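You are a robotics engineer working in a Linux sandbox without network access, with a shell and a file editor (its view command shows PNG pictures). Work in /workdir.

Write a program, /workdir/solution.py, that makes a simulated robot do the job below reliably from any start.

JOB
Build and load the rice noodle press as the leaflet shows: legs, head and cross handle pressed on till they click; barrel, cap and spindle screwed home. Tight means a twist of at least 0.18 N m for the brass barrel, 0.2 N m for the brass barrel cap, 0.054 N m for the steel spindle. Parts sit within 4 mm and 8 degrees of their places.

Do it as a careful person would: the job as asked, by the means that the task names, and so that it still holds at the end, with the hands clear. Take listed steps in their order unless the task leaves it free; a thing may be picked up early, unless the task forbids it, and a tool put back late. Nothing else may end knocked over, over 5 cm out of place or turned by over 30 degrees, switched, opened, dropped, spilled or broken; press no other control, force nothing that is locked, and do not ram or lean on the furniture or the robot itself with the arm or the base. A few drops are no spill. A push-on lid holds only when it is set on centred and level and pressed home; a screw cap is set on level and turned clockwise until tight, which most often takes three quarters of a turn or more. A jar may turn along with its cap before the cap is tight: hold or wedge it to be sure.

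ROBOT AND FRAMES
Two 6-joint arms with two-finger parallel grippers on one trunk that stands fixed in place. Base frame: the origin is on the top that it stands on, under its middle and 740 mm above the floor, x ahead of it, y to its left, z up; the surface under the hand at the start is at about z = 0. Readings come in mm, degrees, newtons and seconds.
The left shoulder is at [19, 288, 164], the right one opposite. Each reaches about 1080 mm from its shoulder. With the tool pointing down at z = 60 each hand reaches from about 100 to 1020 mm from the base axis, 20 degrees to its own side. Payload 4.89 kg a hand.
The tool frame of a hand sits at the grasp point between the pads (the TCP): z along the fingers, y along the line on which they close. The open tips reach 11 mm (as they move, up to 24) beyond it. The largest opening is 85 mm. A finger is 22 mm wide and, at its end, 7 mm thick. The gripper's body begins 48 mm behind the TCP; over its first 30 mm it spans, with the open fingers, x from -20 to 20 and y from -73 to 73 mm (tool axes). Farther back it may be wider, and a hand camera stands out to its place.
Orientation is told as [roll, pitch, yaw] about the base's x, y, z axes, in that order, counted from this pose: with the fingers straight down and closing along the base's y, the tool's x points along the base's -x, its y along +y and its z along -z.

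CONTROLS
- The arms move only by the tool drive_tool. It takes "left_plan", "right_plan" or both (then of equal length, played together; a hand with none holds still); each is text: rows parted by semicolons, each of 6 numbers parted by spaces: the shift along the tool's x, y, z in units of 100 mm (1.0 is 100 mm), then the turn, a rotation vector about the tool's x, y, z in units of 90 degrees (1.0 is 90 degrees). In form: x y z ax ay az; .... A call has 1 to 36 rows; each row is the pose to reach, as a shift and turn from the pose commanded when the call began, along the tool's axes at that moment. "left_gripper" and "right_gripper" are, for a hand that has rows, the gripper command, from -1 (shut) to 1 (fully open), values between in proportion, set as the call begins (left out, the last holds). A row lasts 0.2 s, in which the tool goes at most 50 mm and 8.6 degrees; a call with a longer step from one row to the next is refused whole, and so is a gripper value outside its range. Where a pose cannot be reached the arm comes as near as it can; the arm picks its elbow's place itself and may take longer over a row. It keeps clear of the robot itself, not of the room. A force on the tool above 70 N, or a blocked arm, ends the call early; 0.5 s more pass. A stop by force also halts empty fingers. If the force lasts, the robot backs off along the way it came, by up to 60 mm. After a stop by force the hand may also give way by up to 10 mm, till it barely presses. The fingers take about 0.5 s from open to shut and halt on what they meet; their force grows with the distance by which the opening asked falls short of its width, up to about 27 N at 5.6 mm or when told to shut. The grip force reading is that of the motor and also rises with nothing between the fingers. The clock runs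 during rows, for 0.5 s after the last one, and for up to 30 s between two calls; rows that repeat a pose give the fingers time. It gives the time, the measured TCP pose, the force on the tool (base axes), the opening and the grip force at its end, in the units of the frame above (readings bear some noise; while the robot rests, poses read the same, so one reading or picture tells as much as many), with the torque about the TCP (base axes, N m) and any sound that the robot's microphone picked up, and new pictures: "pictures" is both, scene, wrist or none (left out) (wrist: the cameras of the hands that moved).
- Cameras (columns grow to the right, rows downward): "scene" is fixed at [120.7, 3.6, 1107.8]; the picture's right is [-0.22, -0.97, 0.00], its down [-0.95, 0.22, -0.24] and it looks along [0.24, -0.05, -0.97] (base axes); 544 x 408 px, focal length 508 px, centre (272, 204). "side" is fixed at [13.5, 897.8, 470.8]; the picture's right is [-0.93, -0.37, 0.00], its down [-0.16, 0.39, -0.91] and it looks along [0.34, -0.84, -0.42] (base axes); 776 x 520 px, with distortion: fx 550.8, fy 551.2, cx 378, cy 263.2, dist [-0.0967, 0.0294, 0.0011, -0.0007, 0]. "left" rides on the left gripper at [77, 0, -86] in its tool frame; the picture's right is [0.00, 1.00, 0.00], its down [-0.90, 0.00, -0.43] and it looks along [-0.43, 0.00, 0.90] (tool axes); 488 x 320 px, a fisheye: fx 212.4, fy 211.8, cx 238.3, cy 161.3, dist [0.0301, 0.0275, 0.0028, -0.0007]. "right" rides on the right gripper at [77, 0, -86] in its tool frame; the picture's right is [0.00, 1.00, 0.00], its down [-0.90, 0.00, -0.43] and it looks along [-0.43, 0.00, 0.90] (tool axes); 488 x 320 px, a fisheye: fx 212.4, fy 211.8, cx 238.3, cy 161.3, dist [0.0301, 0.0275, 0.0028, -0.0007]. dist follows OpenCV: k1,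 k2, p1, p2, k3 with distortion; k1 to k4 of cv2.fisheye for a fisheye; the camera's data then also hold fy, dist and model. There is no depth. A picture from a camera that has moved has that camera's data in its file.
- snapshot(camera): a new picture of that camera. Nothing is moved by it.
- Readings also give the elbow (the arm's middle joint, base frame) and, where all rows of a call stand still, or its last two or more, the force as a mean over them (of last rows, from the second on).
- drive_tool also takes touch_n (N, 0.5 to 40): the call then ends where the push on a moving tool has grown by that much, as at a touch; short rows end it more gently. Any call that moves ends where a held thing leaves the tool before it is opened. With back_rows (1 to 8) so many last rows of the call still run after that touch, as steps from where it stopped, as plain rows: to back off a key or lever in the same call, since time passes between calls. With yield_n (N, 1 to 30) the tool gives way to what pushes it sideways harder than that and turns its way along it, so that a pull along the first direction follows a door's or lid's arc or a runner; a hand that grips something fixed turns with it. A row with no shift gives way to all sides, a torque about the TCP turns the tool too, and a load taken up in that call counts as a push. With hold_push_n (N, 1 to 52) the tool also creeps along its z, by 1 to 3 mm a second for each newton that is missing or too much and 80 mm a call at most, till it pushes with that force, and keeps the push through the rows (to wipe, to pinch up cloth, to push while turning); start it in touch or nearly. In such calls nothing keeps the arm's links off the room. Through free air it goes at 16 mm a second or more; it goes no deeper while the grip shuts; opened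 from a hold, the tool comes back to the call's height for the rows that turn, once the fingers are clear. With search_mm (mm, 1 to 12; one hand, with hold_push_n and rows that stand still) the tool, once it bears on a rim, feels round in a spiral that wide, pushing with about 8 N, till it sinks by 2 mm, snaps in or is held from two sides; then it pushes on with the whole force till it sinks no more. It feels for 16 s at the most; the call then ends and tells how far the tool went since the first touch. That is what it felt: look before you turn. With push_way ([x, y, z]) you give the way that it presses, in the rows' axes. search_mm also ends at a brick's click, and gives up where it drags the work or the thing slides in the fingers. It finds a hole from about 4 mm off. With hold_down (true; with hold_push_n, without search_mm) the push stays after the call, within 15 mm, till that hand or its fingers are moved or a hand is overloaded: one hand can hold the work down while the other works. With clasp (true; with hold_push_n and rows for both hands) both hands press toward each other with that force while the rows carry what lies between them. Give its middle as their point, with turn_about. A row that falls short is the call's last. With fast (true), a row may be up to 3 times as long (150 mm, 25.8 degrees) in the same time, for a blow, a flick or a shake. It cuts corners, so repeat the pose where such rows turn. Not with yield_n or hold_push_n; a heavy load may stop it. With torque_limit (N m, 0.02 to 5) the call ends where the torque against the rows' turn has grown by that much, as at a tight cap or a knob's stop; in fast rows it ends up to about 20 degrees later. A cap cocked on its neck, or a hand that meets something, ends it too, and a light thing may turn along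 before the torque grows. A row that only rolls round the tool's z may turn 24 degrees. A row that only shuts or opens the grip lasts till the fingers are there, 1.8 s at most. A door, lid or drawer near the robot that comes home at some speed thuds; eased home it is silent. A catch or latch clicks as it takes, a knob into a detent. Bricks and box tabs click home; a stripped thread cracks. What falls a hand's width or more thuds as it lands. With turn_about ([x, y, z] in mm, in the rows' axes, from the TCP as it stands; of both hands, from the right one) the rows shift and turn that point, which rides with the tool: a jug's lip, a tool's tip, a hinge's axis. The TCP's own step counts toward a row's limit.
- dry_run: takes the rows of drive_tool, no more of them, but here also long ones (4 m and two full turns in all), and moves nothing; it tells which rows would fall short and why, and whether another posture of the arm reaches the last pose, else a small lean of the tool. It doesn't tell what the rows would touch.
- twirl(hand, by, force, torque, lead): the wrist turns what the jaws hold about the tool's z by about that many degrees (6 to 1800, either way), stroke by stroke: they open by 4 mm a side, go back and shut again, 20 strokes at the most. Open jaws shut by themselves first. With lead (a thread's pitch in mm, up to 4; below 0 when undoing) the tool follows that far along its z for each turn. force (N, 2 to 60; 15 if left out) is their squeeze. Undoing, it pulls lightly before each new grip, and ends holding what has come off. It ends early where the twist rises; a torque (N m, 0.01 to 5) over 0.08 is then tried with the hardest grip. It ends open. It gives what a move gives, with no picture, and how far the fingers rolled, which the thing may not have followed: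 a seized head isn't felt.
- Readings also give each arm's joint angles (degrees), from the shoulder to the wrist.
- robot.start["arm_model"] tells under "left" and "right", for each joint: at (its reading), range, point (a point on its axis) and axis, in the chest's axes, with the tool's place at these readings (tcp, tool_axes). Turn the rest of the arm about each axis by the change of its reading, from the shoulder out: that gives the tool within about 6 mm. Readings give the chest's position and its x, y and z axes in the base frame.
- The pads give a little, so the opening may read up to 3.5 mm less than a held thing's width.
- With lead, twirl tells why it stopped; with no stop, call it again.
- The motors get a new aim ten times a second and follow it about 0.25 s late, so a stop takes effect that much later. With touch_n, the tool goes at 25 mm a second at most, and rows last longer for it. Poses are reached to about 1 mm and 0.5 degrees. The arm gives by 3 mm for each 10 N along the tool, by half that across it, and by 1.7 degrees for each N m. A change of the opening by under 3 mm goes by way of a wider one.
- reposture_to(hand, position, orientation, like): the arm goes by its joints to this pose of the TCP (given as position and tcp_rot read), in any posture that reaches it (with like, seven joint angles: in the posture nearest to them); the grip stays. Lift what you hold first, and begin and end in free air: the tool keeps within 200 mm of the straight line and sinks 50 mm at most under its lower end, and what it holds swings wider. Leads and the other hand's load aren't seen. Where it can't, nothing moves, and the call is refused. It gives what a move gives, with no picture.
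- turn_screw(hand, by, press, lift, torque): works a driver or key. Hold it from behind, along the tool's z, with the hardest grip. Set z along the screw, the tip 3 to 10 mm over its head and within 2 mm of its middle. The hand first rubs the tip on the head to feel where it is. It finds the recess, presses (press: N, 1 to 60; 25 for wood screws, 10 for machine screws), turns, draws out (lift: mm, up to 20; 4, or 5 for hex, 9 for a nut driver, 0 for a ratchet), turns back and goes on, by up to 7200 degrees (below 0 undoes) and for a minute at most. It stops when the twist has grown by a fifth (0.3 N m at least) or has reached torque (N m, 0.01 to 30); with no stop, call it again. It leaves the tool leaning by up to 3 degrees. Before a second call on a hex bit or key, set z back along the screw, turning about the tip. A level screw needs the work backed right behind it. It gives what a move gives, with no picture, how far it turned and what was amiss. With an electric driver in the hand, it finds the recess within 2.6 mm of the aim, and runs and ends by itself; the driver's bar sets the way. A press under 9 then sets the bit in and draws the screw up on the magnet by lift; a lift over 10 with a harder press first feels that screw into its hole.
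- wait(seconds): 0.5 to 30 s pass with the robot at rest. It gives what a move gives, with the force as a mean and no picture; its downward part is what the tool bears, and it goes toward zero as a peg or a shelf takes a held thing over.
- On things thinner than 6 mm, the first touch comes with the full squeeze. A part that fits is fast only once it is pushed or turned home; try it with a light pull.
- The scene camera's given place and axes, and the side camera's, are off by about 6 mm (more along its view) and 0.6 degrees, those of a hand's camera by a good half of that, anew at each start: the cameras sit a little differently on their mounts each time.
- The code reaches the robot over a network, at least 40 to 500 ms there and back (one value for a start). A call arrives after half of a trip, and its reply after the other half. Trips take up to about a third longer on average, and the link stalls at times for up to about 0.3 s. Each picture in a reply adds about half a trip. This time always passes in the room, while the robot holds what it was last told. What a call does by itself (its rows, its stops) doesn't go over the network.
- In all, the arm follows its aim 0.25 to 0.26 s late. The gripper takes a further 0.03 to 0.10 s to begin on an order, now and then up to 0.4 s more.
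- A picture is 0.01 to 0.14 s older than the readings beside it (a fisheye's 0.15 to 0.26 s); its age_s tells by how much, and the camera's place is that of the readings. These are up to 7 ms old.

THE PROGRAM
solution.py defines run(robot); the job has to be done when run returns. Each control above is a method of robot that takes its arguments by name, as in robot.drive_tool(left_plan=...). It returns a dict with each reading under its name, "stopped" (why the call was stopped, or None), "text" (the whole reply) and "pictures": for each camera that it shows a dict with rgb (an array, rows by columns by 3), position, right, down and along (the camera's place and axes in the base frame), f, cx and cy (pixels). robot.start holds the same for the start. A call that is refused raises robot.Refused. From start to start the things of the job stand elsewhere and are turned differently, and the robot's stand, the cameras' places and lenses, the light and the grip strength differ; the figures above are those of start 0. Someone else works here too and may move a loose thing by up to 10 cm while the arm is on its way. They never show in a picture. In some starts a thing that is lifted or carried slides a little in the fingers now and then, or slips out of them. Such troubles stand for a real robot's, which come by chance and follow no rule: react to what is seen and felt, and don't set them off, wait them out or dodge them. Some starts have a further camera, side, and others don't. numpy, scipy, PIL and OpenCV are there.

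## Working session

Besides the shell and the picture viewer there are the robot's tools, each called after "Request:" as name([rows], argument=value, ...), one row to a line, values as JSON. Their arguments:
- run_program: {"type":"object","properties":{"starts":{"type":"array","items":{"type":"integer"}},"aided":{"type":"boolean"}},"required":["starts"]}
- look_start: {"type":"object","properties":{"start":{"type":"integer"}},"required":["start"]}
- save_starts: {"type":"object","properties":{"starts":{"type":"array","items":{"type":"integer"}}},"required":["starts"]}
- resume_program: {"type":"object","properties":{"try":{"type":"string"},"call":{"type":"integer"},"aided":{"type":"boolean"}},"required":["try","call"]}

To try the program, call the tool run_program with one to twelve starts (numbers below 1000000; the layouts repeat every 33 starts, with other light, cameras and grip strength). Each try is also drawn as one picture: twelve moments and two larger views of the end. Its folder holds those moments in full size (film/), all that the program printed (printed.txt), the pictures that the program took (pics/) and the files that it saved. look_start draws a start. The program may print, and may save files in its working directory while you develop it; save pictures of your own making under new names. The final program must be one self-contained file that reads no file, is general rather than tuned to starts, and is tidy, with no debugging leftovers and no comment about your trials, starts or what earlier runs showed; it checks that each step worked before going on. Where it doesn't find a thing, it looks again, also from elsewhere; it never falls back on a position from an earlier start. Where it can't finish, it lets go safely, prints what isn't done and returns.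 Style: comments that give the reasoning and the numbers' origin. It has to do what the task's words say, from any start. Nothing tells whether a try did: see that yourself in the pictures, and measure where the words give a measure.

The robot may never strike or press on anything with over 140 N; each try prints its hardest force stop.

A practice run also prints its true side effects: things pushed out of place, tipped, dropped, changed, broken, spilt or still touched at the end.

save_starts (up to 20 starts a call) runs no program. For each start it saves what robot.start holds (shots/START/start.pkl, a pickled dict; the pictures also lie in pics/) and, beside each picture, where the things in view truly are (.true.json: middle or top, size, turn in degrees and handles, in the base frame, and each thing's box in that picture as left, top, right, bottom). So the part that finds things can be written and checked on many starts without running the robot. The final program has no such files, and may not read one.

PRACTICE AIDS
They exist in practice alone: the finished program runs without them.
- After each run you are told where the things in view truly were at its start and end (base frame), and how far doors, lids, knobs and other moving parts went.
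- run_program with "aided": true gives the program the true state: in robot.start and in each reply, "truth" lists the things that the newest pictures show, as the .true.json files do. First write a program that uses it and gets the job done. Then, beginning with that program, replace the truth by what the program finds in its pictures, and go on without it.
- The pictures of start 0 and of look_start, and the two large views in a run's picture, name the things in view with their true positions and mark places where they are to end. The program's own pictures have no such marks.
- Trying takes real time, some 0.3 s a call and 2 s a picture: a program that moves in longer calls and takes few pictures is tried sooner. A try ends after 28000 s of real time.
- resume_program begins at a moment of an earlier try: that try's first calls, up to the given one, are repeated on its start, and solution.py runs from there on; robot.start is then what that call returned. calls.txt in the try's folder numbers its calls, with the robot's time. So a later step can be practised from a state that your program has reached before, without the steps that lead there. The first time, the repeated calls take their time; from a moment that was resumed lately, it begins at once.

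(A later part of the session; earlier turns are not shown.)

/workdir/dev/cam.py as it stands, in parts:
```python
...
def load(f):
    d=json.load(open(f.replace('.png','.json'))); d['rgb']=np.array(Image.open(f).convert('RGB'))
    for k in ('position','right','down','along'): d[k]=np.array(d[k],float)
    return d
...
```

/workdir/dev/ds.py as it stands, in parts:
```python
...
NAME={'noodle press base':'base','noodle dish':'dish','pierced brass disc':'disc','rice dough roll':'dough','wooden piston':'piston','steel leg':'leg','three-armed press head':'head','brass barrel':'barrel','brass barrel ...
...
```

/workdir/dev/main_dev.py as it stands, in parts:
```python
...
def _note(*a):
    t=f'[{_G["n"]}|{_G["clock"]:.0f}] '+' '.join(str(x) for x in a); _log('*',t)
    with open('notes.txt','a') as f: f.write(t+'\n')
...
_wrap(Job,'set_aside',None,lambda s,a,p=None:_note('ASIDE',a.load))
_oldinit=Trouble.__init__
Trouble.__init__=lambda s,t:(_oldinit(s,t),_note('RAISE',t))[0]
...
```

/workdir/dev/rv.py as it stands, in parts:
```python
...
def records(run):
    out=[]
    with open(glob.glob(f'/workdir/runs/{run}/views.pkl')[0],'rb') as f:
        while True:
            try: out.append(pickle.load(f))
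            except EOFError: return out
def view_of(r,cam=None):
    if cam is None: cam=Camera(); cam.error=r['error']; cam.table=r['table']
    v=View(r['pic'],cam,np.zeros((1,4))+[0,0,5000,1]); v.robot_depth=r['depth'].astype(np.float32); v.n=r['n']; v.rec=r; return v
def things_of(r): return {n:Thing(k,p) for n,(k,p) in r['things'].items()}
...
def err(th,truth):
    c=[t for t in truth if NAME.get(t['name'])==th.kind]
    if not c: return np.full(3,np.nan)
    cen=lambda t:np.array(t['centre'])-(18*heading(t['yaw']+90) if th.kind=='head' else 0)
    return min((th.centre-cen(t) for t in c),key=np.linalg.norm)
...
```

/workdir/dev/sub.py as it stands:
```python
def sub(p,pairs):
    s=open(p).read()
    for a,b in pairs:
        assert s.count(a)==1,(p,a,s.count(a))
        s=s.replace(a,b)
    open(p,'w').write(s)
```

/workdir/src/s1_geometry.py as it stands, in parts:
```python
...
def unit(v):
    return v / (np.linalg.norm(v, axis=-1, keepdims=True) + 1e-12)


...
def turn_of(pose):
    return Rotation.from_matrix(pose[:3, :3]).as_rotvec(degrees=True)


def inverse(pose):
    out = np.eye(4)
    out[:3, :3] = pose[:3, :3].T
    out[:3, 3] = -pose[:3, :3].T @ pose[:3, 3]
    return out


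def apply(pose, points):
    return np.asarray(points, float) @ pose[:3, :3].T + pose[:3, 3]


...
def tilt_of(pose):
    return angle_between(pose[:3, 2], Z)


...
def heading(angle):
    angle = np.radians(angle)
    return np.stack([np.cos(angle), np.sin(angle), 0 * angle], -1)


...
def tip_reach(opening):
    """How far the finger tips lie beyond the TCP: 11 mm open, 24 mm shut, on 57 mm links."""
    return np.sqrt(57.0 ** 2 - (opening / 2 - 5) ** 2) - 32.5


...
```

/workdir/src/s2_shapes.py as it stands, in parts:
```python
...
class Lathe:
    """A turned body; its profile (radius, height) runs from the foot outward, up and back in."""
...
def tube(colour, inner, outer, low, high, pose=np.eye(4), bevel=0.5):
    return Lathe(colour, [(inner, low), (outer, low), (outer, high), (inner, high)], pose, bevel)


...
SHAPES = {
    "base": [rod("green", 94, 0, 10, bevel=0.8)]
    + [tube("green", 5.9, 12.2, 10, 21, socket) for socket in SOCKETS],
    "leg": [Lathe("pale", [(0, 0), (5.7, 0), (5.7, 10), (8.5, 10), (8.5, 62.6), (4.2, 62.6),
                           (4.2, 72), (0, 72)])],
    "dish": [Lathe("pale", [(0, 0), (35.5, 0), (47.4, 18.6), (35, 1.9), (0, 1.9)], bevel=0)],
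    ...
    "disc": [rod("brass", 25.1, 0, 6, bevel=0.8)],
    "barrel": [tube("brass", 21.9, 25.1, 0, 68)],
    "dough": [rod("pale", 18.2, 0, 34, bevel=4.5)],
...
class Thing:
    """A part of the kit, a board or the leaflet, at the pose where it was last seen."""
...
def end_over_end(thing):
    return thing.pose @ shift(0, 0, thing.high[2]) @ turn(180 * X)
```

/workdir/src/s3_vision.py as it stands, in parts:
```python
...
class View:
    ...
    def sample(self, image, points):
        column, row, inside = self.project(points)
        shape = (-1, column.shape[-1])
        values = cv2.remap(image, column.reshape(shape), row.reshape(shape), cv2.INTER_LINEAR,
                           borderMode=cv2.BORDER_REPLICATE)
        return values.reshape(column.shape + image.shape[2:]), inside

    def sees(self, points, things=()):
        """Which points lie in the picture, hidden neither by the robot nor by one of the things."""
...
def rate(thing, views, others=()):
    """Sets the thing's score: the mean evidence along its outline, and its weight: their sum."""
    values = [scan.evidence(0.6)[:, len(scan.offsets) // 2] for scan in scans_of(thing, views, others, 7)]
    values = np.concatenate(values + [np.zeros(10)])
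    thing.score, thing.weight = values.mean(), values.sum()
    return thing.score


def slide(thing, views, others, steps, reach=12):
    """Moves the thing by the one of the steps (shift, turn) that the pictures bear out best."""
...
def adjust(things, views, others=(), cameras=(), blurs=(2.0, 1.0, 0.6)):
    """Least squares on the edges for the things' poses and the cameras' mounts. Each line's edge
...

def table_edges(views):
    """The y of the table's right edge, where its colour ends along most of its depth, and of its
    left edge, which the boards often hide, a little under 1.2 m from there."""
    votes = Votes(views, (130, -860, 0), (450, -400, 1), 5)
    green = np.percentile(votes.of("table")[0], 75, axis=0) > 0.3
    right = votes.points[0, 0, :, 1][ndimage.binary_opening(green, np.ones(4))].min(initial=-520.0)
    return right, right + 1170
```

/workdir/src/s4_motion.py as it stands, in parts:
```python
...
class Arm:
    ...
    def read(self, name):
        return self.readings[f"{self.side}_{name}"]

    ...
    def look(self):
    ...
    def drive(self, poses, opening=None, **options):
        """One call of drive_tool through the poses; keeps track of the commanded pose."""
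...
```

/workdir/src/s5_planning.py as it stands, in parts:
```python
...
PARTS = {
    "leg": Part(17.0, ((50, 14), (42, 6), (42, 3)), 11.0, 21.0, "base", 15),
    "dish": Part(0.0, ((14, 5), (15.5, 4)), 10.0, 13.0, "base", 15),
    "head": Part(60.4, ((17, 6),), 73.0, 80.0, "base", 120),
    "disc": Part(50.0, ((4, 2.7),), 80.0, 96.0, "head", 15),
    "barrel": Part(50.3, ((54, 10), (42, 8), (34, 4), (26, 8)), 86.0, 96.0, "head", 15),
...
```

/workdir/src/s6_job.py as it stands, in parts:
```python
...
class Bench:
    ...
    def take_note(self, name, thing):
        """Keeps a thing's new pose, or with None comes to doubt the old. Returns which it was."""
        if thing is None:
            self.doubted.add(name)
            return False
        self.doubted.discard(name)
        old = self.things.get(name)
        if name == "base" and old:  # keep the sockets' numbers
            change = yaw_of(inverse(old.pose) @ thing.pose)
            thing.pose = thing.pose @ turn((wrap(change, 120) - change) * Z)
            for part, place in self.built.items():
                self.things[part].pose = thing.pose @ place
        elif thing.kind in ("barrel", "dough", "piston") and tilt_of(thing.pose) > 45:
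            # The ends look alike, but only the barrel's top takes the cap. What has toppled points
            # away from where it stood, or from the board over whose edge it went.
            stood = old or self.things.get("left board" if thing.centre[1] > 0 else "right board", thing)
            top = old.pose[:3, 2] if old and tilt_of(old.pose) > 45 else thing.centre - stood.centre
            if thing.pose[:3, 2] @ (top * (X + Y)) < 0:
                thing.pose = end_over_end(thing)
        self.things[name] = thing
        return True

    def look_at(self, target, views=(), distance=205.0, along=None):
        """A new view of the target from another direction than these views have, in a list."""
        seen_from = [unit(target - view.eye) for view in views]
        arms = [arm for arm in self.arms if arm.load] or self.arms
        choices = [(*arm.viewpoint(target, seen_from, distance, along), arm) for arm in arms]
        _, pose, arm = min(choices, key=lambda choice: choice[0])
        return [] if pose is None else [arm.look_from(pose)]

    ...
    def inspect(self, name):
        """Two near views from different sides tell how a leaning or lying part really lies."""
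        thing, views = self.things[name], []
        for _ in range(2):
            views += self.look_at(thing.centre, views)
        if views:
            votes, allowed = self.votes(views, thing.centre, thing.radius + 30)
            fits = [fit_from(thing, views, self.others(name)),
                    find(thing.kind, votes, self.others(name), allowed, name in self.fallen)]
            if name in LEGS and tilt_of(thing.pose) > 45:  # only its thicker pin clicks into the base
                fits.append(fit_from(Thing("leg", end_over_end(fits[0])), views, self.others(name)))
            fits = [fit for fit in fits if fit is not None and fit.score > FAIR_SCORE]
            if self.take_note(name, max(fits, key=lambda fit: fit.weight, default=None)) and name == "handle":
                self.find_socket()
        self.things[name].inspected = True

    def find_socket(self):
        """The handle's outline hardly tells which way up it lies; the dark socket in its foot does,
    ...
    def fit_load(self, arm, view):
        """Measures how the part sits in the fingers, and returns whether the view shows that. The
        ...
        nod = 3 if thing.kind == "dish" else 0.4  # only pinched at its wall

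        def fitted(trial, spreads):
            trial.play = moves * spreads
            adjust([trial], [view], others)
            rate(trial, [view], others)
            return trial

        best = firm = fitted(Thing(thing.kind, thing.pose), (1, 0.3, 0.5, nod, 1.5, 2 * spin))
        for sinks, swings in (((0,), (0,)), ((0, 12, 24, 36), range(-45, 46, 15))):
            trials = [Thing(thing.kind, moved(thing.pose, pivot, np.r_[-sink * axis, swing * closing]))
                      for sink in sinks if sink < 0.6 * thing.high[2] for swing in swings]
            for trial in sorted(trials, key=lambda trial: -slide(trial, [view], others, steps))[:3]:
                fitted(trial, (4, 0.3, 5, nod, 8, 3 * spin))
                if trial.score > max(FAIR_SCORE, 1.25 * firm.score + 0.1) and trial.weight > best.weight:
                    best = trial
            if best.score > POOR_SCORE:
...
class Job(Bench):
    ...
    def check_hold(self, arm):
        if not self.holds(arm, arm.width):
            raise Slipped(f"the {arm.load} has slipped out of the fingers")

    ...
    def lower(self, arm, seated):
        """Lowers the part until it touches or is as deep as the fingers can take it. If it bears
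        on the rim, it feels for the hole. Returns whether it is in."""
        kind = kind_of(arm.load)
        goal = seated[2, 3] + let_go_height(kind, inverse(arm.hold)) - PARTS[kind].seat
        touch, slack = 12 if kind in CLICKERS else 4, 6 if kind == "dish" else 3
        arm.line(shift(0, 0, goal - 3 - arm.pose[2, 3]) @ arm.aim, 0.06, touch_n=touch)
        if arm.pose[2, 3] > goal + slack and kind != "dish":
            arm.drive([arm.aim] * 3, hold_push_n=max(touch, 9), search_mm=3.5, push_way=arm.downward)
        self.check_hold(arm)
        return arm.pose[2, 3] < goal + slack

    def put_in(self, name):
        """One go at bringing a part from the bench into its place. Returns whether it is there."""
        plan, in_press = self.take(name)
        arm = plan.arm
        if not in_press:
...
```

View /tmp/a.png

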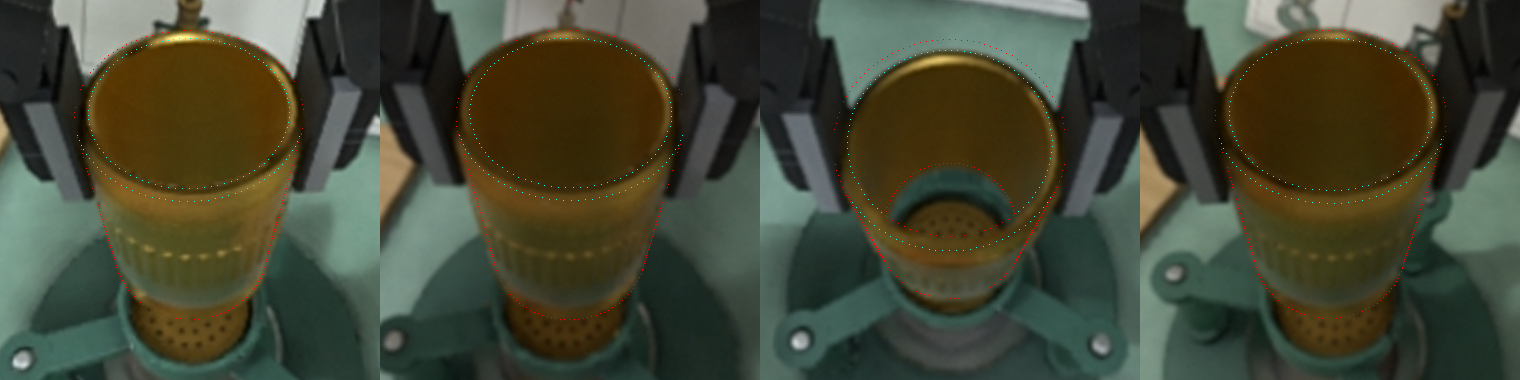

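```bash
cd /workdir; sed -n 1,98p src/s2_shapes.py | sed -n '/^class Lathe/,/^class Block/p'; cat > /tmp/t.py <<'E'
exec(open('/workdir/dev/rv.py').read())
import pickle
C=pickle.load(open('/tmp/held.pkl','rb')); print(len(C))
sets=[]
for run,h,tl,r in C[::2]:
    th=things_of(r); sets.append(([view_of(r)],th['barrel'].pose,[t for n,t in th.items() if n!='barrel'],0))
for run,ns in (('034_start44',(236,238,240)),('034_start51',(163,165,167)),('032_start8',(151,153,156)),('032_start24',(175,177,179)),('032_start18',(188,190,193))):
    R=[r for r in records(run) if r['n'] in ns]; th=things_of(R[-1]); sets.append(([view_of(r) for r in R],th['barrel'].pose,[t for n,t in th.items() if n!='barrel'],1))
def prof(ri,rf,rb,rt,H,bev): return [Lathe('brass',[(ri,0),(rf,0),(rf,9),(rb,9),(rb,58),(rt,58),(rt,H),(ri,H)],bevel=bev)]
def total(p):
    SHAPES['barrel']=prof(*p); tot=[0,0]
    for views,pose,others,k in sets:
        t=Thing('barrel',pose); t.play=np.diag([2,2,2,2,2,2]); adjust([t],views,others); tot[k]+=rate(t,views,others)
    return np.array(tot)/[len(sets)-5,5]
p=[21.9,24.4,25.1,24.4,68,.5]; best=total(p); print(p,best.round(3))
for it in range(2):
  for i,st in enumerate((.4,.4,.3,.4,.5,.4)):
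    for sg in (1,-1):
        while True:
            q=list(p); q[i]=round(q[i]+sg*st/(it+1),2)
            if q[i]<0: break
            v=total(q)
            if v.sum()>best.sum(): p,best=q,v; print(p,'%.3f %.3f'%tuple(best),flush=True)
            else: break
E
timeout 550 python3 /tmp/t.py
```

```text
class Lathe:
    """A turned body; its profile (radius, height) runs from the foot outward, up and back in."""

    def __init__(self, colour, profile, pose=np.eye(4), bevel=0.5):
        self.colour, self.pose, self.back, self.bevel = colour, pose, inverse(pose), bevel
        corners = np.array(profile, float)
        runs = np.roll(corners, -1, 0) - corners
        normals = unit(runs[:, ::-1] * (1, -1))
        off_axis = corners[:, 0] > 0
        faces = off_axis | np.roll(off_axis, -1)
        self.starts, self.runs, self.normals = corners[faces], runs[faces], normals[faces]
        self.corners, self.after = corners[off_axis], normals[off_axis]
        self.before = np.roll(normals, 1, 0)[off_axis]
        radius = corners[:, 0].max()
        self.low = np.array([-radius, -radius, corners[:, 1].min()])
        self.high = np.array([radius, radius, corners[:, 1].max()])

    def distance(self, points):
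        flat = np.stack([np.hypot(points[:, 0], points[:, 1]), points[:, 2]], -1)
        offset = flat[:, None] - self.starts
        share = np.clip((offset * self.runs).sum(-1) / (self.runs ** 2).sum(-1), 0, 1)
        distance = np.linalg.norm(offset - share[..., None] * self.runs, axis=-1).min(1)
        level = offset[..., 1] / np.where(self.runs[:, 1] == 0, 1e-9, self.runs[:, 1])
        crossed = (level >= 0) & (level < 1) & (offset[..., 0] < level * self.runs[:, 0])
        return np.where(crossed.sum(1) % 2, -distance, distance)

    def first_hit(self, eye, rays):
        """Where each ray eye + t * ray first meets a face, as t."""
        (r0, z0), (dr, dz) = self.starts.T, self.runs.T
        flat = dz == 0
        slope = dr / np.where(flat, 1, dz)
        near, grow = r0 + slope * (eye[2] - z0), slope * rays[:, 2:]
        a = (rays[:, :2] ** 2).sum(1, keepdims=True) - grow ** 2 + 1e-9
        b = rays[:, :2] @ eye[:2, None] - near * grow
        square = b * b - a * (eye[:2] @ eye[:2] - near ** 2)
        first = np.full(a.shape, np.inf)
        for sign in (-1, 1):
            t = np.where(flat, (z0 - eye[2]) / (rays[:, 2:] + 1e-9),
                         (sign * np.sqrt(np.abs(square)) - b) / a)
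            radius = np.hypot(eye[0] + t * rays[:, :1], eye[1] + t * rays[:, 1:2])
            share = np.where(flat, radius - r0, eye[2] + t * rays[:, 2:] - z0) / np.where(flat, dr, dz)
            met = (flat | (square > 0)) & (share >= 0) & (share <= 1) & (t > 0)
            first = np.where(met, np.minimum(first, t), first)
        return first.min(1)

    def edges(self, eye, step):
        """Rows of point, tangent and the normals of the two faces: rims and silhouettes."""
        rows = []
        for (r, z), before, after in zip(self.corners, self.before, self.after):
            out = heading(np.linspace(0, 360, max(8, int(2 * np.pi * r / step)), endpoint=False))
            rows.append([r * out + z * Z, np.cross(out, Z),
                         before[0] * out + before[1] * Z, after[0] * out + after[1] * Z])
        for start, run, normal in zip(self.starts, self.runs, self.normals):
            length = np.hypot(*run)
            facing = normal @ (start - (0, eye[2])) / (normal[0] * np.hypot(*eye[:2]) + 1e-9)
            if abs(facing) < 1 and normal[0] > 0 and length > 1.5 * step:
                count = int(length / step)
                r, z = (start + (np.arange(count)[:, None] + 0.5) / count * run).T[:, :, None]
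                for sign in (-1, 1):
                    angle = np.degrees(np.arctan2(eye[1], eye[0]) + sign * np.arccos(facing))
                    out = heading(np.full(count, angle))
                    face = normal[0] * out + normal[1] * Z
                    rows.append([r * out + z * Z, (run[0] * out + run[1] * Z) / length, face, face])
        return np.concatenate(rows, 1)


class Block:
24
[21.9, 24.4, 25.1, 24.4, 68, 0.5] [0.4 0.9]
[21.5, 24.4, 25.1, 24.4, 68, 0.5] 0.441 0.907
[21.1, 24.4, 25.1, 24.4, 68, 0.5] 0.480 0.905
[21.1, 24.8, 25.1, 24.4, 68, 0.5] 0.500 0.897
[21.1, 25.2, 25.1, 24.4, 68, 0.5] 0.541 0.874
[21.1, 25.2, 25.1, 24.4, 67.5, 0.5] 0.556 0.875
[21.1, 25.2, 25.1, 24.6, 67.5, 0.5] 0.570 0.881
[21.1, 25.2, 25.1, 24.8, 67.5, 0.5] 0.575 0.876
[21.1, 25.2, 25.1, 24.8, 67.5, 0.7] 0.578 0.876
```

```bash
cd /workdir; cat > /tmp/t.py <<'E'
exec(open('/workdir/dev/rv.py').read())
import pickle,re
C=pickle.load(open('/tmp/held.pkl','rb'))
sets=[]
for run,h,tl,r in C:
    th=things_of(r); tr=[t for t in r['truth'] if t['name']=='brass barrel'][0]
    sets.append((run,tl,view_of(r),th['barrel'].pose,[t for n,t in th.items() if n!='barrel'],r['tool'],tr))
print([(s[0][-2:],s[1],s[6]['tilt']) for s in sets])
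def test(shape,sw=1.5):
    SHAPES['barrel']=shape; out=[]
    for run,tl,view,pose,others,tool,tr in sets:
        thing=Thing('barrel',pose); closing,axis=tool[:3,1],pose[:3,2]; pivot=apply(tool,(0,0,tip_reach(50)-6))
        axes=np.array([unit(np.cross(closing,axis)),closing,axis]); moves=np.block([[axes,np.zeros((3,3))],[np.radians(np.cross(axes,thing.centre-pivot)),axes]]).T
        thing.play=moves*(1,.3,.5,.4,sw,0); adjust([thing],[view],others); rate(thing,[view],others)
        out.append([thing.score,turn_of(thing.pose@inverse(pose))@closing,*axes@(thing.centre-tr['centre']),tilt_of(thing.pose)-tr['tilt'] if tr['tilt']<90 else 0])
    out=np.array(out); return 'score %.2f swing %.2f+-%.2f err x %.2f+-%.2f z %.2f+-%.2f dtilt %.2f rms %.2f'%(out[:,0].mean(),out[:,1].mean(),out[:,1].std(),out[:,2].mean(),out[:,2].std(),out[:,4].mean(),out[:,4].std(),out[:,5].mean(),np.sqrt((out[:,5]**2).mean()))
for ri,ro,H,bev in ((21.9,25.1,68,.5),(21.1,25.1,68,.5),(21.1,24.7,68,.5),(21.1,24.4,68,.5),(20.8,24.7,68,.5),(21.4,24.7,68,.5),(21.1,24.7,68,1),(21.1,25.1,68,1.2)):
    print(ri,ro,H,bev,test([tube('brass',ri,ro,0,H,bevel=bev)]),flush=True)
for ri,rf,rb,rt,bev in ((21.1,24.2,25.1,24.2,.5),(21.1,24.5,25.1,24.5,.5),(21.1,25.1,25.1,24.2,.5)):
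    print(ri,rf,rb,rt,test([Lathe('brass',[(ri,0),(rf,0),(rb,10),(rb,58),(rt,68),(ri,68)],bevel=bev)]),flush=True)
E
timeout 550 python3 /tmp/t.py
```

```text
[('10', '0', 0), ('15', '0', 1), ('16', '0', 1), ('18', '90', 0), ('22', '30', 0), ('24', '90', 1), ('28', '0', 0), ('t4', '0', 1), ('t5', '0', 1), ('t7', '60', 1), ('t8', '90', 0), ('t9', '-15', 0), ('38', '0', 0), ('44', '0', 0), ('48', '0', 0), ('51', '90', 0), ('52', '15', 0), ('53', '75', 180), ('54', '0', 1), ('56', '0', 1), ('59', '0', 0), ('60', '0', 0), ('64', '0', 1), ('65', '0', 1)]
21.9 25.1 68 0.5 score 0.49 swing 0.50+-1.03 err x -0.23+-0.81 z -0.00+-0.76 dtilt 0.64 rms 1.01
21.1 25.1 68 0.5 score 0.52 swing 0.02+-1.08 err x -0.34+-0.83 z 0.31+-0.85 dtilt 0.41 rms 0.88
21.1 24.7 68 0.5 score 0.46 swing 0.47+-1.07 err x -0.26+-1.02 z 0.48+-0.88 dtilt 0.61 rms 0.92
21.1 24.4 68 0.5 score 0.41 swing 0.57+-0.86 err x -0.23+-1.09 z 0.60+-0.86 dtilt 0.53 rms 0.90
20.8 24.7 68 0.5 score 0.43 swing 0.15+-1.17 err x -0.33+-1.03 z 0.61+-0.92 dtilt 0.54 rms 0.94
21.4 24.7 68 0.5 score 0.47 swing 0.62+-0.90 err x -0.19+-1.00 z 0.34+-0.84 dtilt 0.59 rms 0.95
21.1 24.7 68 1 score 0.46 swing 0.59+-0.87 err x -0.17+-0.99 z 0.52+-0.85 dtilt 0.53 rms 0.88
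21.1 25.1 68 1.2 score 0.55 swing 0.13+-0.84 err x -0.21+-0.86 z 0.40+-0.86 dtilt 0.33 rms 0.70
21.1 24.2 25.1 24.2 score 0.49 swing 0.36+-0.90 err x -0.26+-1.14 z 0.68+-0.84 dtilt 0.35 rms 0.74
21.1 24.5 25.1 24.5 score 0.51 swing 0.44+-1.00 err x -0.26+-1.03 z 0.55+-0.82 dtilt 0.46 rms 0.79
21.1 25.1 25.1 24.2 score 0.53 swing 0.24+-0.74 err x -0.14+-0.82 z 0.60+-0.80 dtilt 0.20 rms 0.61
```

```bash
cd /workdir; cat > /tmp/e.py <<'E'
exec(open('/workdir/dev/sub.py').read())
sub('src/s2_shapes.py',[('"barrel": [tube("brass", 21.9, 25.1, 0, 68)],','"barrel": [tube("brass", 21.3, 25.1, 0, 68, bevel=1.2)],')])
sub('src/s3_vision.py',[('''def table_edges(views):''','''def rib_offsets(barrel, views):
    """For each view that is square on the barrel's side: by how many mm its ribs lie nearer to the
    thread at its top than to that at its foot. That is 0.2 to 0.8, and all that tells the ends."""
    z = np.arange(4, 64, 0.1)

    def edge_near(place, edges):
        near = np.abs(z - place) < 2
        return np.average(z[near], weights=edges[near] - edges[near].min() + 1e-9)

    for view in views:
        x, y, level = apply(inverse(barrel.pose), view.eye)
        arc = 25 * heading(np.degrees(np.arctan2(y, x)) + np.arange(-55, 56))
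        points = apply(barrel.pose, arc[:, None] + z[:, None] * Z)
        if abs(level - 34) < 40 and view.sees(points).all():
            light = np.log(view.sample(view.rgb, points)[0][..., :2].mean(-1))
            edges = np.sqrt(np.abs(ndimage.gaussian_filter1d(light, 3, 1, 1))).mean(0)
            ribs = (edge_near(24.4, edges) + edge_near(43.6, edges)) / 2
            yield 2 * ribs - edge_near(ribs - 23.8, edges) - edge_near(ribs + 23.8, edges)


def table_edges(views):''')])
sub('src/s6_job.py',[('''            # The ends look alike, but only the barrel's top takes the cap. What has toppled points
            # away from where it stood, or from the board over whose edge it went.
''','''            # The ends look alike. What has toppled points away from where it stood, or from the
            # board over whose edge it went.
'''),
('''            if self.take_note(name, max(fits, key=lambda fit: fit.weight, default=None)) and name == "handle":
                self.find_socket()
        self.things[name].inspected = True
''','''            if self.take_note(name, max(fits, key=lambda fit: fit.weight, default=None)):
                if name == "handle":
                    self.find_socket()
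                if name == "barrel" and tilt_of(self.things[name].pose) > 45:
                    self.find_top()
        self.things[name].inspected = True

    def find_top(self):
        """Only the barrel's top takes the cap, and a fall may have turned it end over end."""
        barrel = self.things["barrel"]
        aside = unit(np.cross(Z, barrel.pose[:3, 2]))
        views = [view for way in (0.45, 0, -0.45)
                 for view in self.look_at(barrel.centre, distance=185, along=way * aside - Z)]
        adjust([barrel], views, self.others("barrel"), blurs=(1.0, 0.6))
        if sum(rib_offsets(barrel, views)) < -0.15:
            barrel.pose = end_over_end(barrel)
'''),
('''        best = firm = fitted(Thing(thing.kind, thing.pose), (1, 0.3, 0.5, nod, 1.5, 2 * spin))''',
'''        sway = 0.6 if thing.kind == "barrel" else 1.5  # its foot hardly shows against the brass disc
        best = firm = fitted(Thing(thing.kind, thing.pose), (1, 0.3, 0.5, nod, sway, 2 * spin))'''),
('''            arm.drive([arm.aim] * 3, hold_push_n=max(touch, 9), search_mm=3.5, push_way=arm.downward)
        self.check_hold(arm)
''','''            arm.drive([arm.aim] * 3, hold_push_n=max(touch, 9), search_mm=3.5, push_way=arm.downward)
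            if kind == "barrel":  # if it has given way in the fingers, it would topple off the rim
                self.fit_load(arm, arm.look())
                barrel = self.things[kind].pose
                if tilt_of(barrel) > 5 or barrel[2, 3] > PARTS[kind].rim - 0.5:
                    return False
        self.check_hold(arm)
''')])
sub('dev/main_dev.py',[('''_oldinit=''','''_rib=rib_offsets
def rib_offsets(b,v):
    r=list(_rib(b,v)); _note('RIBS',np.round(r,2).tolist(),b.pose[:3,2]); return r
_oldinit=''')])
E
python3 /tmp/e.py; cat dev/main_drop.py; grep -n "def tube" -A2 src/s2_shapes.py; sed -n '/PLAN barrel/,/seated barrel/p' runs/034_start52/notes.txt | cut -c1-150; awk '/^#(19[6-9]|20[0-9]|21[0-9]) /' runs/034_start52/log.txt | grep -i "search\|touch_n" | cut -c1-420 | sed 's/right_plan.*\] | \[/[/'
```

```text
# ---- drop torture: lets parts fall on purpose
_T={'rng':None,'todo':{},'calls':0}
_olddrive=Arm.drive
def _drive(s,poses,opening=None,**o):
    if _T['rng'] is None:
        _T['rng']=g=np.random.default_rng(int(abs(s.robot.start['left_position'][0]*1000+s.robot.start['right_position'][1]*10))+SEED)
        _T['todo']={n:(2 if g.uniform()<.25 else 3,g.uniform(.15,1)) for n in LEAFLET_ORDER if g.uniform()<ODDS.get(n,.3)}
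        _note('TORTURE',_T['todo'])
    _T['calls']=_T['calls']+1 if s.load else 0
    if s.load in _T['todo'] and _T['todo'][s.load][0]==_T['calls'] and len(poses)>3:
        share=_T['todo'].pop(s.load)[1]; k=max(1,min(len(poses)-2,int(share*(len(poses)-2))))
        _olddrive(s,poses[:k],opening,**o); _olddrive(s,poses[k:k+2],s.width+7); _olddrive(s,[s.aim],0)
        _note('DROPPED',s.load,s.room.things[s.load].centre,'base',s.room.things['base'].centre)
        raise Slipped(f"the {s.load} has slipped out of the fingers")
    return _olddrive(s,poses,opening,**o)
Arm.drive=_drive
SEED=0
ODDS={'leg 1':.2,'leg 2':.1,'leg 3':.2,'handle':.7,'spindle':.5,'cap':.5}
99:def tube(colour, inner, outer, low, high, pose=np.eye(4), bevel=0.5):
100-    return Lathe(colour, [(inner, low), (outer, low), (outer, high), (inner, high)], pose, bevel)
101-
[181|379] PLAN barrel right ((54, 10), 15, 15, 0) 23 
[184|388] confirm barrel 0.86 moved 0.3 err[ 0.  -0.5 -0. ] tilt 0/0
[193|405] load 0.63  d [ 1.  -0.6  1.2] [ 0.2 -1.5  0.1] err[-1.3 -0.9  2.5] tilt 2/0
[193|405] confirm base 1.14 moved 0.1 err[-0.1 -0.3 -1.5] tilt 0/0
[200|419] lower False calls 2 xyz [-0.3 -1.3  9.9] clicked 1
[203|423] load 0.66  d [-1.3  0.1  0.5] [-0.  -1.4 -0. ] err[-0.7 -0.4  1.4] tilt 2/0
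[203|423] confirm base 1.17 moved 0.1 err[-0.1 -0.3 -1.5] tilt 0/0
[208|433] lower False calls 2 xyz [-0.3  0.  12.2] clicked 1
[211|437] load 0.95  d [-3.   0.1  4.4] [-0.2 -0.8 -0.1] err[ 0.  -0.9 -0.2] tilt 1/0
[211|437] confirm base 1.23 moved 0.0 err[-0.1 -0.3 -1.5] tilt 0/0
[215|445] lower True calls 1 xyz [ 1.  -0.1  7.3] clicked 1
[294|569] screwed barrel twists [0.02, 0.02, 0.02, 0.0, 0.06, 0.09, 0.11, 0.17, 0.13, 0.31] clicked 0
[295|569] seated barrel err[-0.9  0.2 -2. ] tilt 0/0 calls 1 clicked 0
#199 t=414.6 r2.5 drive touch_n=4 [268.7, 76.0, 160.8] [-0.1, 16.2, 11.7] F[0.3, -0.5, -3.0] T-0.02 w49.9 f20.0 ["stopped in row 5 (right hand): the force on the tool changed by as much as was asked; the commanded pose now lies on the row's line, as far along as t"]
#200 t=419.2 r9.4 drive hold_push_n=9 search_mm=3.5 push_way=[-0.279, 0.0017, 0.9603] [268.6, 75.3, 160.1] [0.1, 16.2, 11.2] F[0.4, 1.3, -3.4] T-0.01 w49.9 f20.8 ['the right tool went since the first touch: [-0.2, -0.7, -0.6]', 'heard: pop, pop, pop', 'stopped in row 3 (right hand): it sank and bears again, or is held from two sides; the commanded pose is now the measured one']
#205 t=427.7 r4.6 drive touch_n=4 [269.0, 75.8, 166.4] [0.1, 17.6, 11.7] F[0.5, -0.4, -3.1] T0.01 w49.9 f20.9 
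#207 t=430.2 r3.4 drive touch_n=4 [269.0, 76.6, 164.2] [0.0, 17.6, 11.7] F[1.0, -0.3, -3.3] T-0.04 w49.9 f20.8 ['heard: snap, pop', "stopped in row 4 (right hand): the force on the tool changed by as much as was asked; the commanded pose now lies on the row's line, as far along as t"]
#208 t=433.2 r7.7 drive hold_push_n=9 search_mm=3.5 push_way=[-0.3024, -0.0, 0.9532] [268.9, 76.7, 163.1] [-0.1, 17.6, 11.7] F[0.8, -0.2, -3.1] T-0.03 w49.9 f20.2 ['the right tool went since the first touch: [-0.2, 0.0, -1.0]', 'heard: pop, snap', 'stopped in row 3 (right hand): it sank and bears again, or is held from two sides; the commanded pose is now the measured one']
#213 t=441.6 r3.5 drive touch_n=4 [267.7, 77.0, 170.8] [-0.4, 18.5, 11.6] F[-0.1, 0.5, -2.5] T-0.02 w49.9 f20.6 
#215 t=444.6 r3.8 drive touch_n=4 [269.4, 76.7, 163.3] [-0.3, 18.5, 11.6] F[0.3, -0.6, -3.2] T0.0 w49.9 f20.6 ['heard: snap, pop', "stopped in row 6 (right hand): the force on the tool changed by as much as was asked; the commanded pose now lies on the row's line, as far along as t"]
```

```bash
cd /workdir; cat > /tmp/t.py <<'E'
exec(open('/workdir/dev/rv.py').read())
import pickle,re
out=[]; part=int(sys.argv[1])
for f in sorted(glob.glob('/workdir/runs/03[24]*/notes.txt'))[part::2]:
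    run=f.split('/')[-2]; ns=[int(n) for n in re.findall(r'\[(\d+)\|\d+\] load ',open(f).read())]
    for r in records(run):
        if r['n'] not in ns or not r['load']: continue
        th=things_of(r); thing=th[r['load']]; others=[t for n,t in th.items() if n!=r['load']]; view=view_of(r); tool=r['tool']
        if thing.kind=='handle' and abs(tool[:3,2]@thing.pose[:3,2])<.5: continue
        closing,axis=tool[:3,1],thing.pose[:3,2]; pivot=apply(tool,(0,0,tip_reach(r['opening'])-6))
        axes=np.array([unit(np.cross(closing,axis)),closing,axis]); moves=np.block([[axes,np.zeros((3,3))],[np.radians(np.cross(axes,thing.centre-pivot)),axes]]).T
        steps=np.array(list(itertools.product(range(-6,7,2),[0],range(-8,7,2),[0],range(-9,10,3),[0])))@moves.T
        spin=1.0*(thing.kind in("head","handle","dish")); nod=3 if thing.kind=="dish" else .4
        a=Thing(thing.kind,thing.pose); a.play=moves*(1,.3,.5,nod,.6 if thing.kind=='barrel' else 1.5,2*spin); adjust([a],[view],others); rate(a,[view],others)
        b=Thing(thing.kind,thing.pose); slide(b,[view],others,steps); b.play=moves*(4,.3,5,nod,8,3*spin); adjust([b],[view],others); rate(b,[view],others)
        tr=[t for t in r['truth'] if NAME.get(t['name'])==thing.kind]
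        if not tr: continue
        tt=min(tr,key=lambda t:np.linalg.norm(np.array(t['centre'])-thing.centre))['tilt']; tt=min(tt,180-tt)
        out.append((run,r['n'],thing.kind,[(t.score,t.weight,err(t,r['truth']),tilt_of(t.pose)-tt) for t in (thing,a,b) if rate(t,[view],others) is not None]))
pickle.dump(out,open(f'/tmp/ld{part}.pkl','wb'))
E
(OMP_NUM_THREADS=1 python3 /tmp/t.py 0 & OMP_NUM_THREADS=1 python3 /tmp/t.py 1; wait); cat > /tmp/u.py <<'E'
import pickle,numpy as np
np.set_printoptions(precision=1,suppress=True)
O=pickle.load(open('/tmp/ld0.pkl','rb'))+pickle.load(open('/tmp/ld1.pkl','rb')); print(len(O))
E=lambda f:np.sqrt(f[2]@f[2]+(.5*f[3])**2)
for k in sorted({o[2] for o in O}):
    v=[o[3] for o in O if o[2]==k]; print(k,len(v),'median err nominal/firm/alt',np.median([[E(f) for f in x] for x in v],0))
for run,n,k,(p,a,b) in O:
    if (b[0]>1.08*a[0] and abs(E(a)-E(b))>.8) or E(a)>2.6: print(run,n,k,'firm %.2f w%.0f e%.1f | alt %.2f w%.0f e%.1f'%(a[0],a[1],E(a),b[0],b[1],E(b)),'USED' if b[0]>max(.4,1.25*a[0]+.1) and b[1]>a[1] else '')
E
python3 /tmp/u.py
```

```text
296
barrel 27 median err nominal/firm/alt [1.  1.2 2. ]
cap 29 median err nominal/firm/alt [1.  1.4 2.1]
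disc 24 median err nominal/firm/alt [1.2 1.7 2.4]
dish 24 median err nominal/firm/alt [1.7 1.7 2.2]
dough 26 median err nominal/firm/alt [0.9 1.2 3.3]
handle 20 median err nominal/firm/alt [1.1 1.4 1.8]
head 26 median err nominal/firm/alt [1.  1.2 1.4]
leg 77 median err nominal/firm/alt [0.8 0.9 1.3]
piston 22 median err nominal/firm/alt [1.1 1.2 2.4]
spindle 21 median err nominal/firm/alt [0.9 1.  1.4]
032_start10 48 leg firm 0.48 w47 e0.9 | alt 0.55 w54 e2.4 
032_start10 253 dough firm 0.83 w99 e1.4 | alt 1.08 w133 e3.9 
032_start10 296 cap firm 0.45 w106 e1.8 | alt 0.78 w188 e3.1 USED
032_start16 66 leg firm 0.35 w35 e1.0 | alt 0.41 w40 e6.0 
032_start16 277 dough firm 1.08 w134 e1.2 | alt 1.18 w149 e2.0 
032_start22 119 dish firm 0.76 w118 e2.1 | alt 0.94 w149 e3.1 
032_start22 144 head firm 0.49 w112 e2.6 | alt 0.63 w143 e1.1 
032_start22 184 disc firm 1.14 w151 e1.1 | alt 1.25 w141 e3.7 
032_start22 302 dough firm 1.07 w141 e0.8 | alt 1.16 w153 e2.0 
032_start28 119 head firm -0.05 w-13 e8.1 | alt 0.36 w91 e6.9 
032_start28 122 head firm -0.20 w-50 e8.1 | alt 0.76 w186 e4.8 USED
032_start28 262 dough firm 0.44 w54 e1.5 | alt 0.62 w79 e5.2 
032_start28 280 piston firm 0.88 w113 e0.9 | alt 1.04 w124 e2.8 
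032_start28 316 cap firm 0.65 w153 e1.4 | alt 0.72 w175 e3.1 
032_start5 107 dish firm 0.74 w117 e1.6 | alt 0.89 w140 e2.5 
032_start5 248 dough firm 0.92 w65 e0.5 | alt 1.45 w92 e6.4 USED
032_start5 250 dough firm 1.50 w91 e6.0 | alt 1.50 w93 e5.7 
032_start8 262 dough firm 0.71 w88 e1.0 | alt 0.87 w108 e3.2 
032_start8 293 piston firm 0.54 w75 e1.8 | alt 0.72 w94 e3.4 
034_start38 261 dough firm 0.85 w57 e0.7 | alt 1.15 w79 e3.8 
034_start38 281 piston firm 0.93 w120 e1.3 | alt 1.08 w138 e2.5 
034_start48 110 dish firm 0.73 w111 e1.4 | alt 1.01 w152 e2.3 
034_start48 331 cap firm 0.41 w95 e1.9 | alt 0.72 w164 e3.7 USED
034_start52 100 dish firm 0.74 w112 e1.3 | alt 0.88 w134 e2.2 
034_start52 193 barrel firm 0.62 w170 e3.0 | alt 0.64 w175 e0.8 
034_start52 203 barrel firm 0.74 w192 e1.9 | alt 0.80 w209 e0.9 
034_start52 211 barrel firm 0.49 w116 e4.0 | alt 0.90 w213 e1.7 USED
034_start52 367 piston firm 0.96 w114 e1.3 | alt 1.22 w139 e2.4 
034_start54 256 dough firm 0.46 w62 e1.4 | alt 0.67 w89 e2.7 USED
034_start54 309 cap firm 0.70 w167 e1.1 | alt 0.80 w198 e2.2 
034_start59 100 dish firm 0.71 w111 e2.6 | alt 0.82 w128 e3.2 
034_start59 276 dough firm 0.43 w48 e1.4 | alt 1.02 w118 e3.9 USED
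034_start59 406 spindle firm 0.75 w53 e3.2 | alt 0.80 w57 e4.4 
034_start64 93 dish firm 0.74 w113 e2.6 | alt 0.88 w136 e3.1 
034_start64 113 head firm 0.57 w209 e1.4 | alt 0.63 w234 e2.6 
034_start64 223 dough firm 0.84 w101 e1.2 | alt 0.95 w119 e4.3 
032_start18 49 leg firm 0.10 w10 e20.8 | alt 0.19 w22 e14.4 
032_start18 302 dough firm 0.81 w96 e0.4 | alt 0.93 w130 e4.7 
032_start24 128 head firm 0.32 w100 e5.7 | alt 0.49 w153 e5.1 
032_start4 252 dough firm 1.01 w137 e1.4 | alt 1.14 w151 e2.8 
032_start4 270 piston firm 0.75 w95 e0.9 | alt 1.06 w129 e2.4 USED
032_start7 100 dish firm 0.87 w140 e2.7 | alt 0.94 w149 e3.2 
032_start7 248 dough firm 0.97 w115 e0.8 | alt 1.05 w132 e3.8 
032_start7 265 piston firm 1.00 w124 e0.9 | alt 1.25 w148 e2.3 
032_start9 145 disc firm 1.11 w149 e1.9 | alt 1.21 w160 e3.2 
032_start9 165 barrel firm 0.53 w128 e1.2 | alt 0.59 w148 e2.1 
032_start9 255 dough firm 0.98 w117 e0.9 | alt 1.08 w133 e3.5 
032_start9 288 cap firm 0.77 w179 e1.6 | alt 0.86 w200 e2.6 
034_start44 342 dough firm 0.26 w33 e3.0 | alt 0.45 w55 e3.1 USED
034_start44 344 dough firm 0.52 w65 e3.3 | alt 0.48 w61 e2.5 
034_start51 152 disc firm 1.14 w166 e2.1 | alt 1.24 w177 e3.3 
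034_start51 295 cap firm 0.67 w158 e1.2 | alt 0.76 w181 e2.4 
034_start53 683 cap firm 0.62 w152 e0.5 | alt 0.71 w172 e1.7 
034_start53 784 cap firm 0.67 w164 e0.5 | alt 0.73 w172 e1.7 
034_start60 92 dish firm 0.79 w126 e1.7 | alt 0.98 w158 e2.5 
034_start60 261 dough firm 0.97 w113 e1.2 | alt 1.08 w125 e2.9 
034_start60 280 piston firm 0.95 w122 e1.5 | alt 1.06 w131 e2.6 
034_start60 355 spindle firm 0.61 w46 e0.8 | alt 0.69 w51 e3.0 
034_start65 60 leg firm 0.50 w48 e1.2 | alt 0.56 w55 e3.6 
034_start65 156 barrel firm 0.34 w87 e1.1 | alt 0.53 w143 e5.2 USED
```

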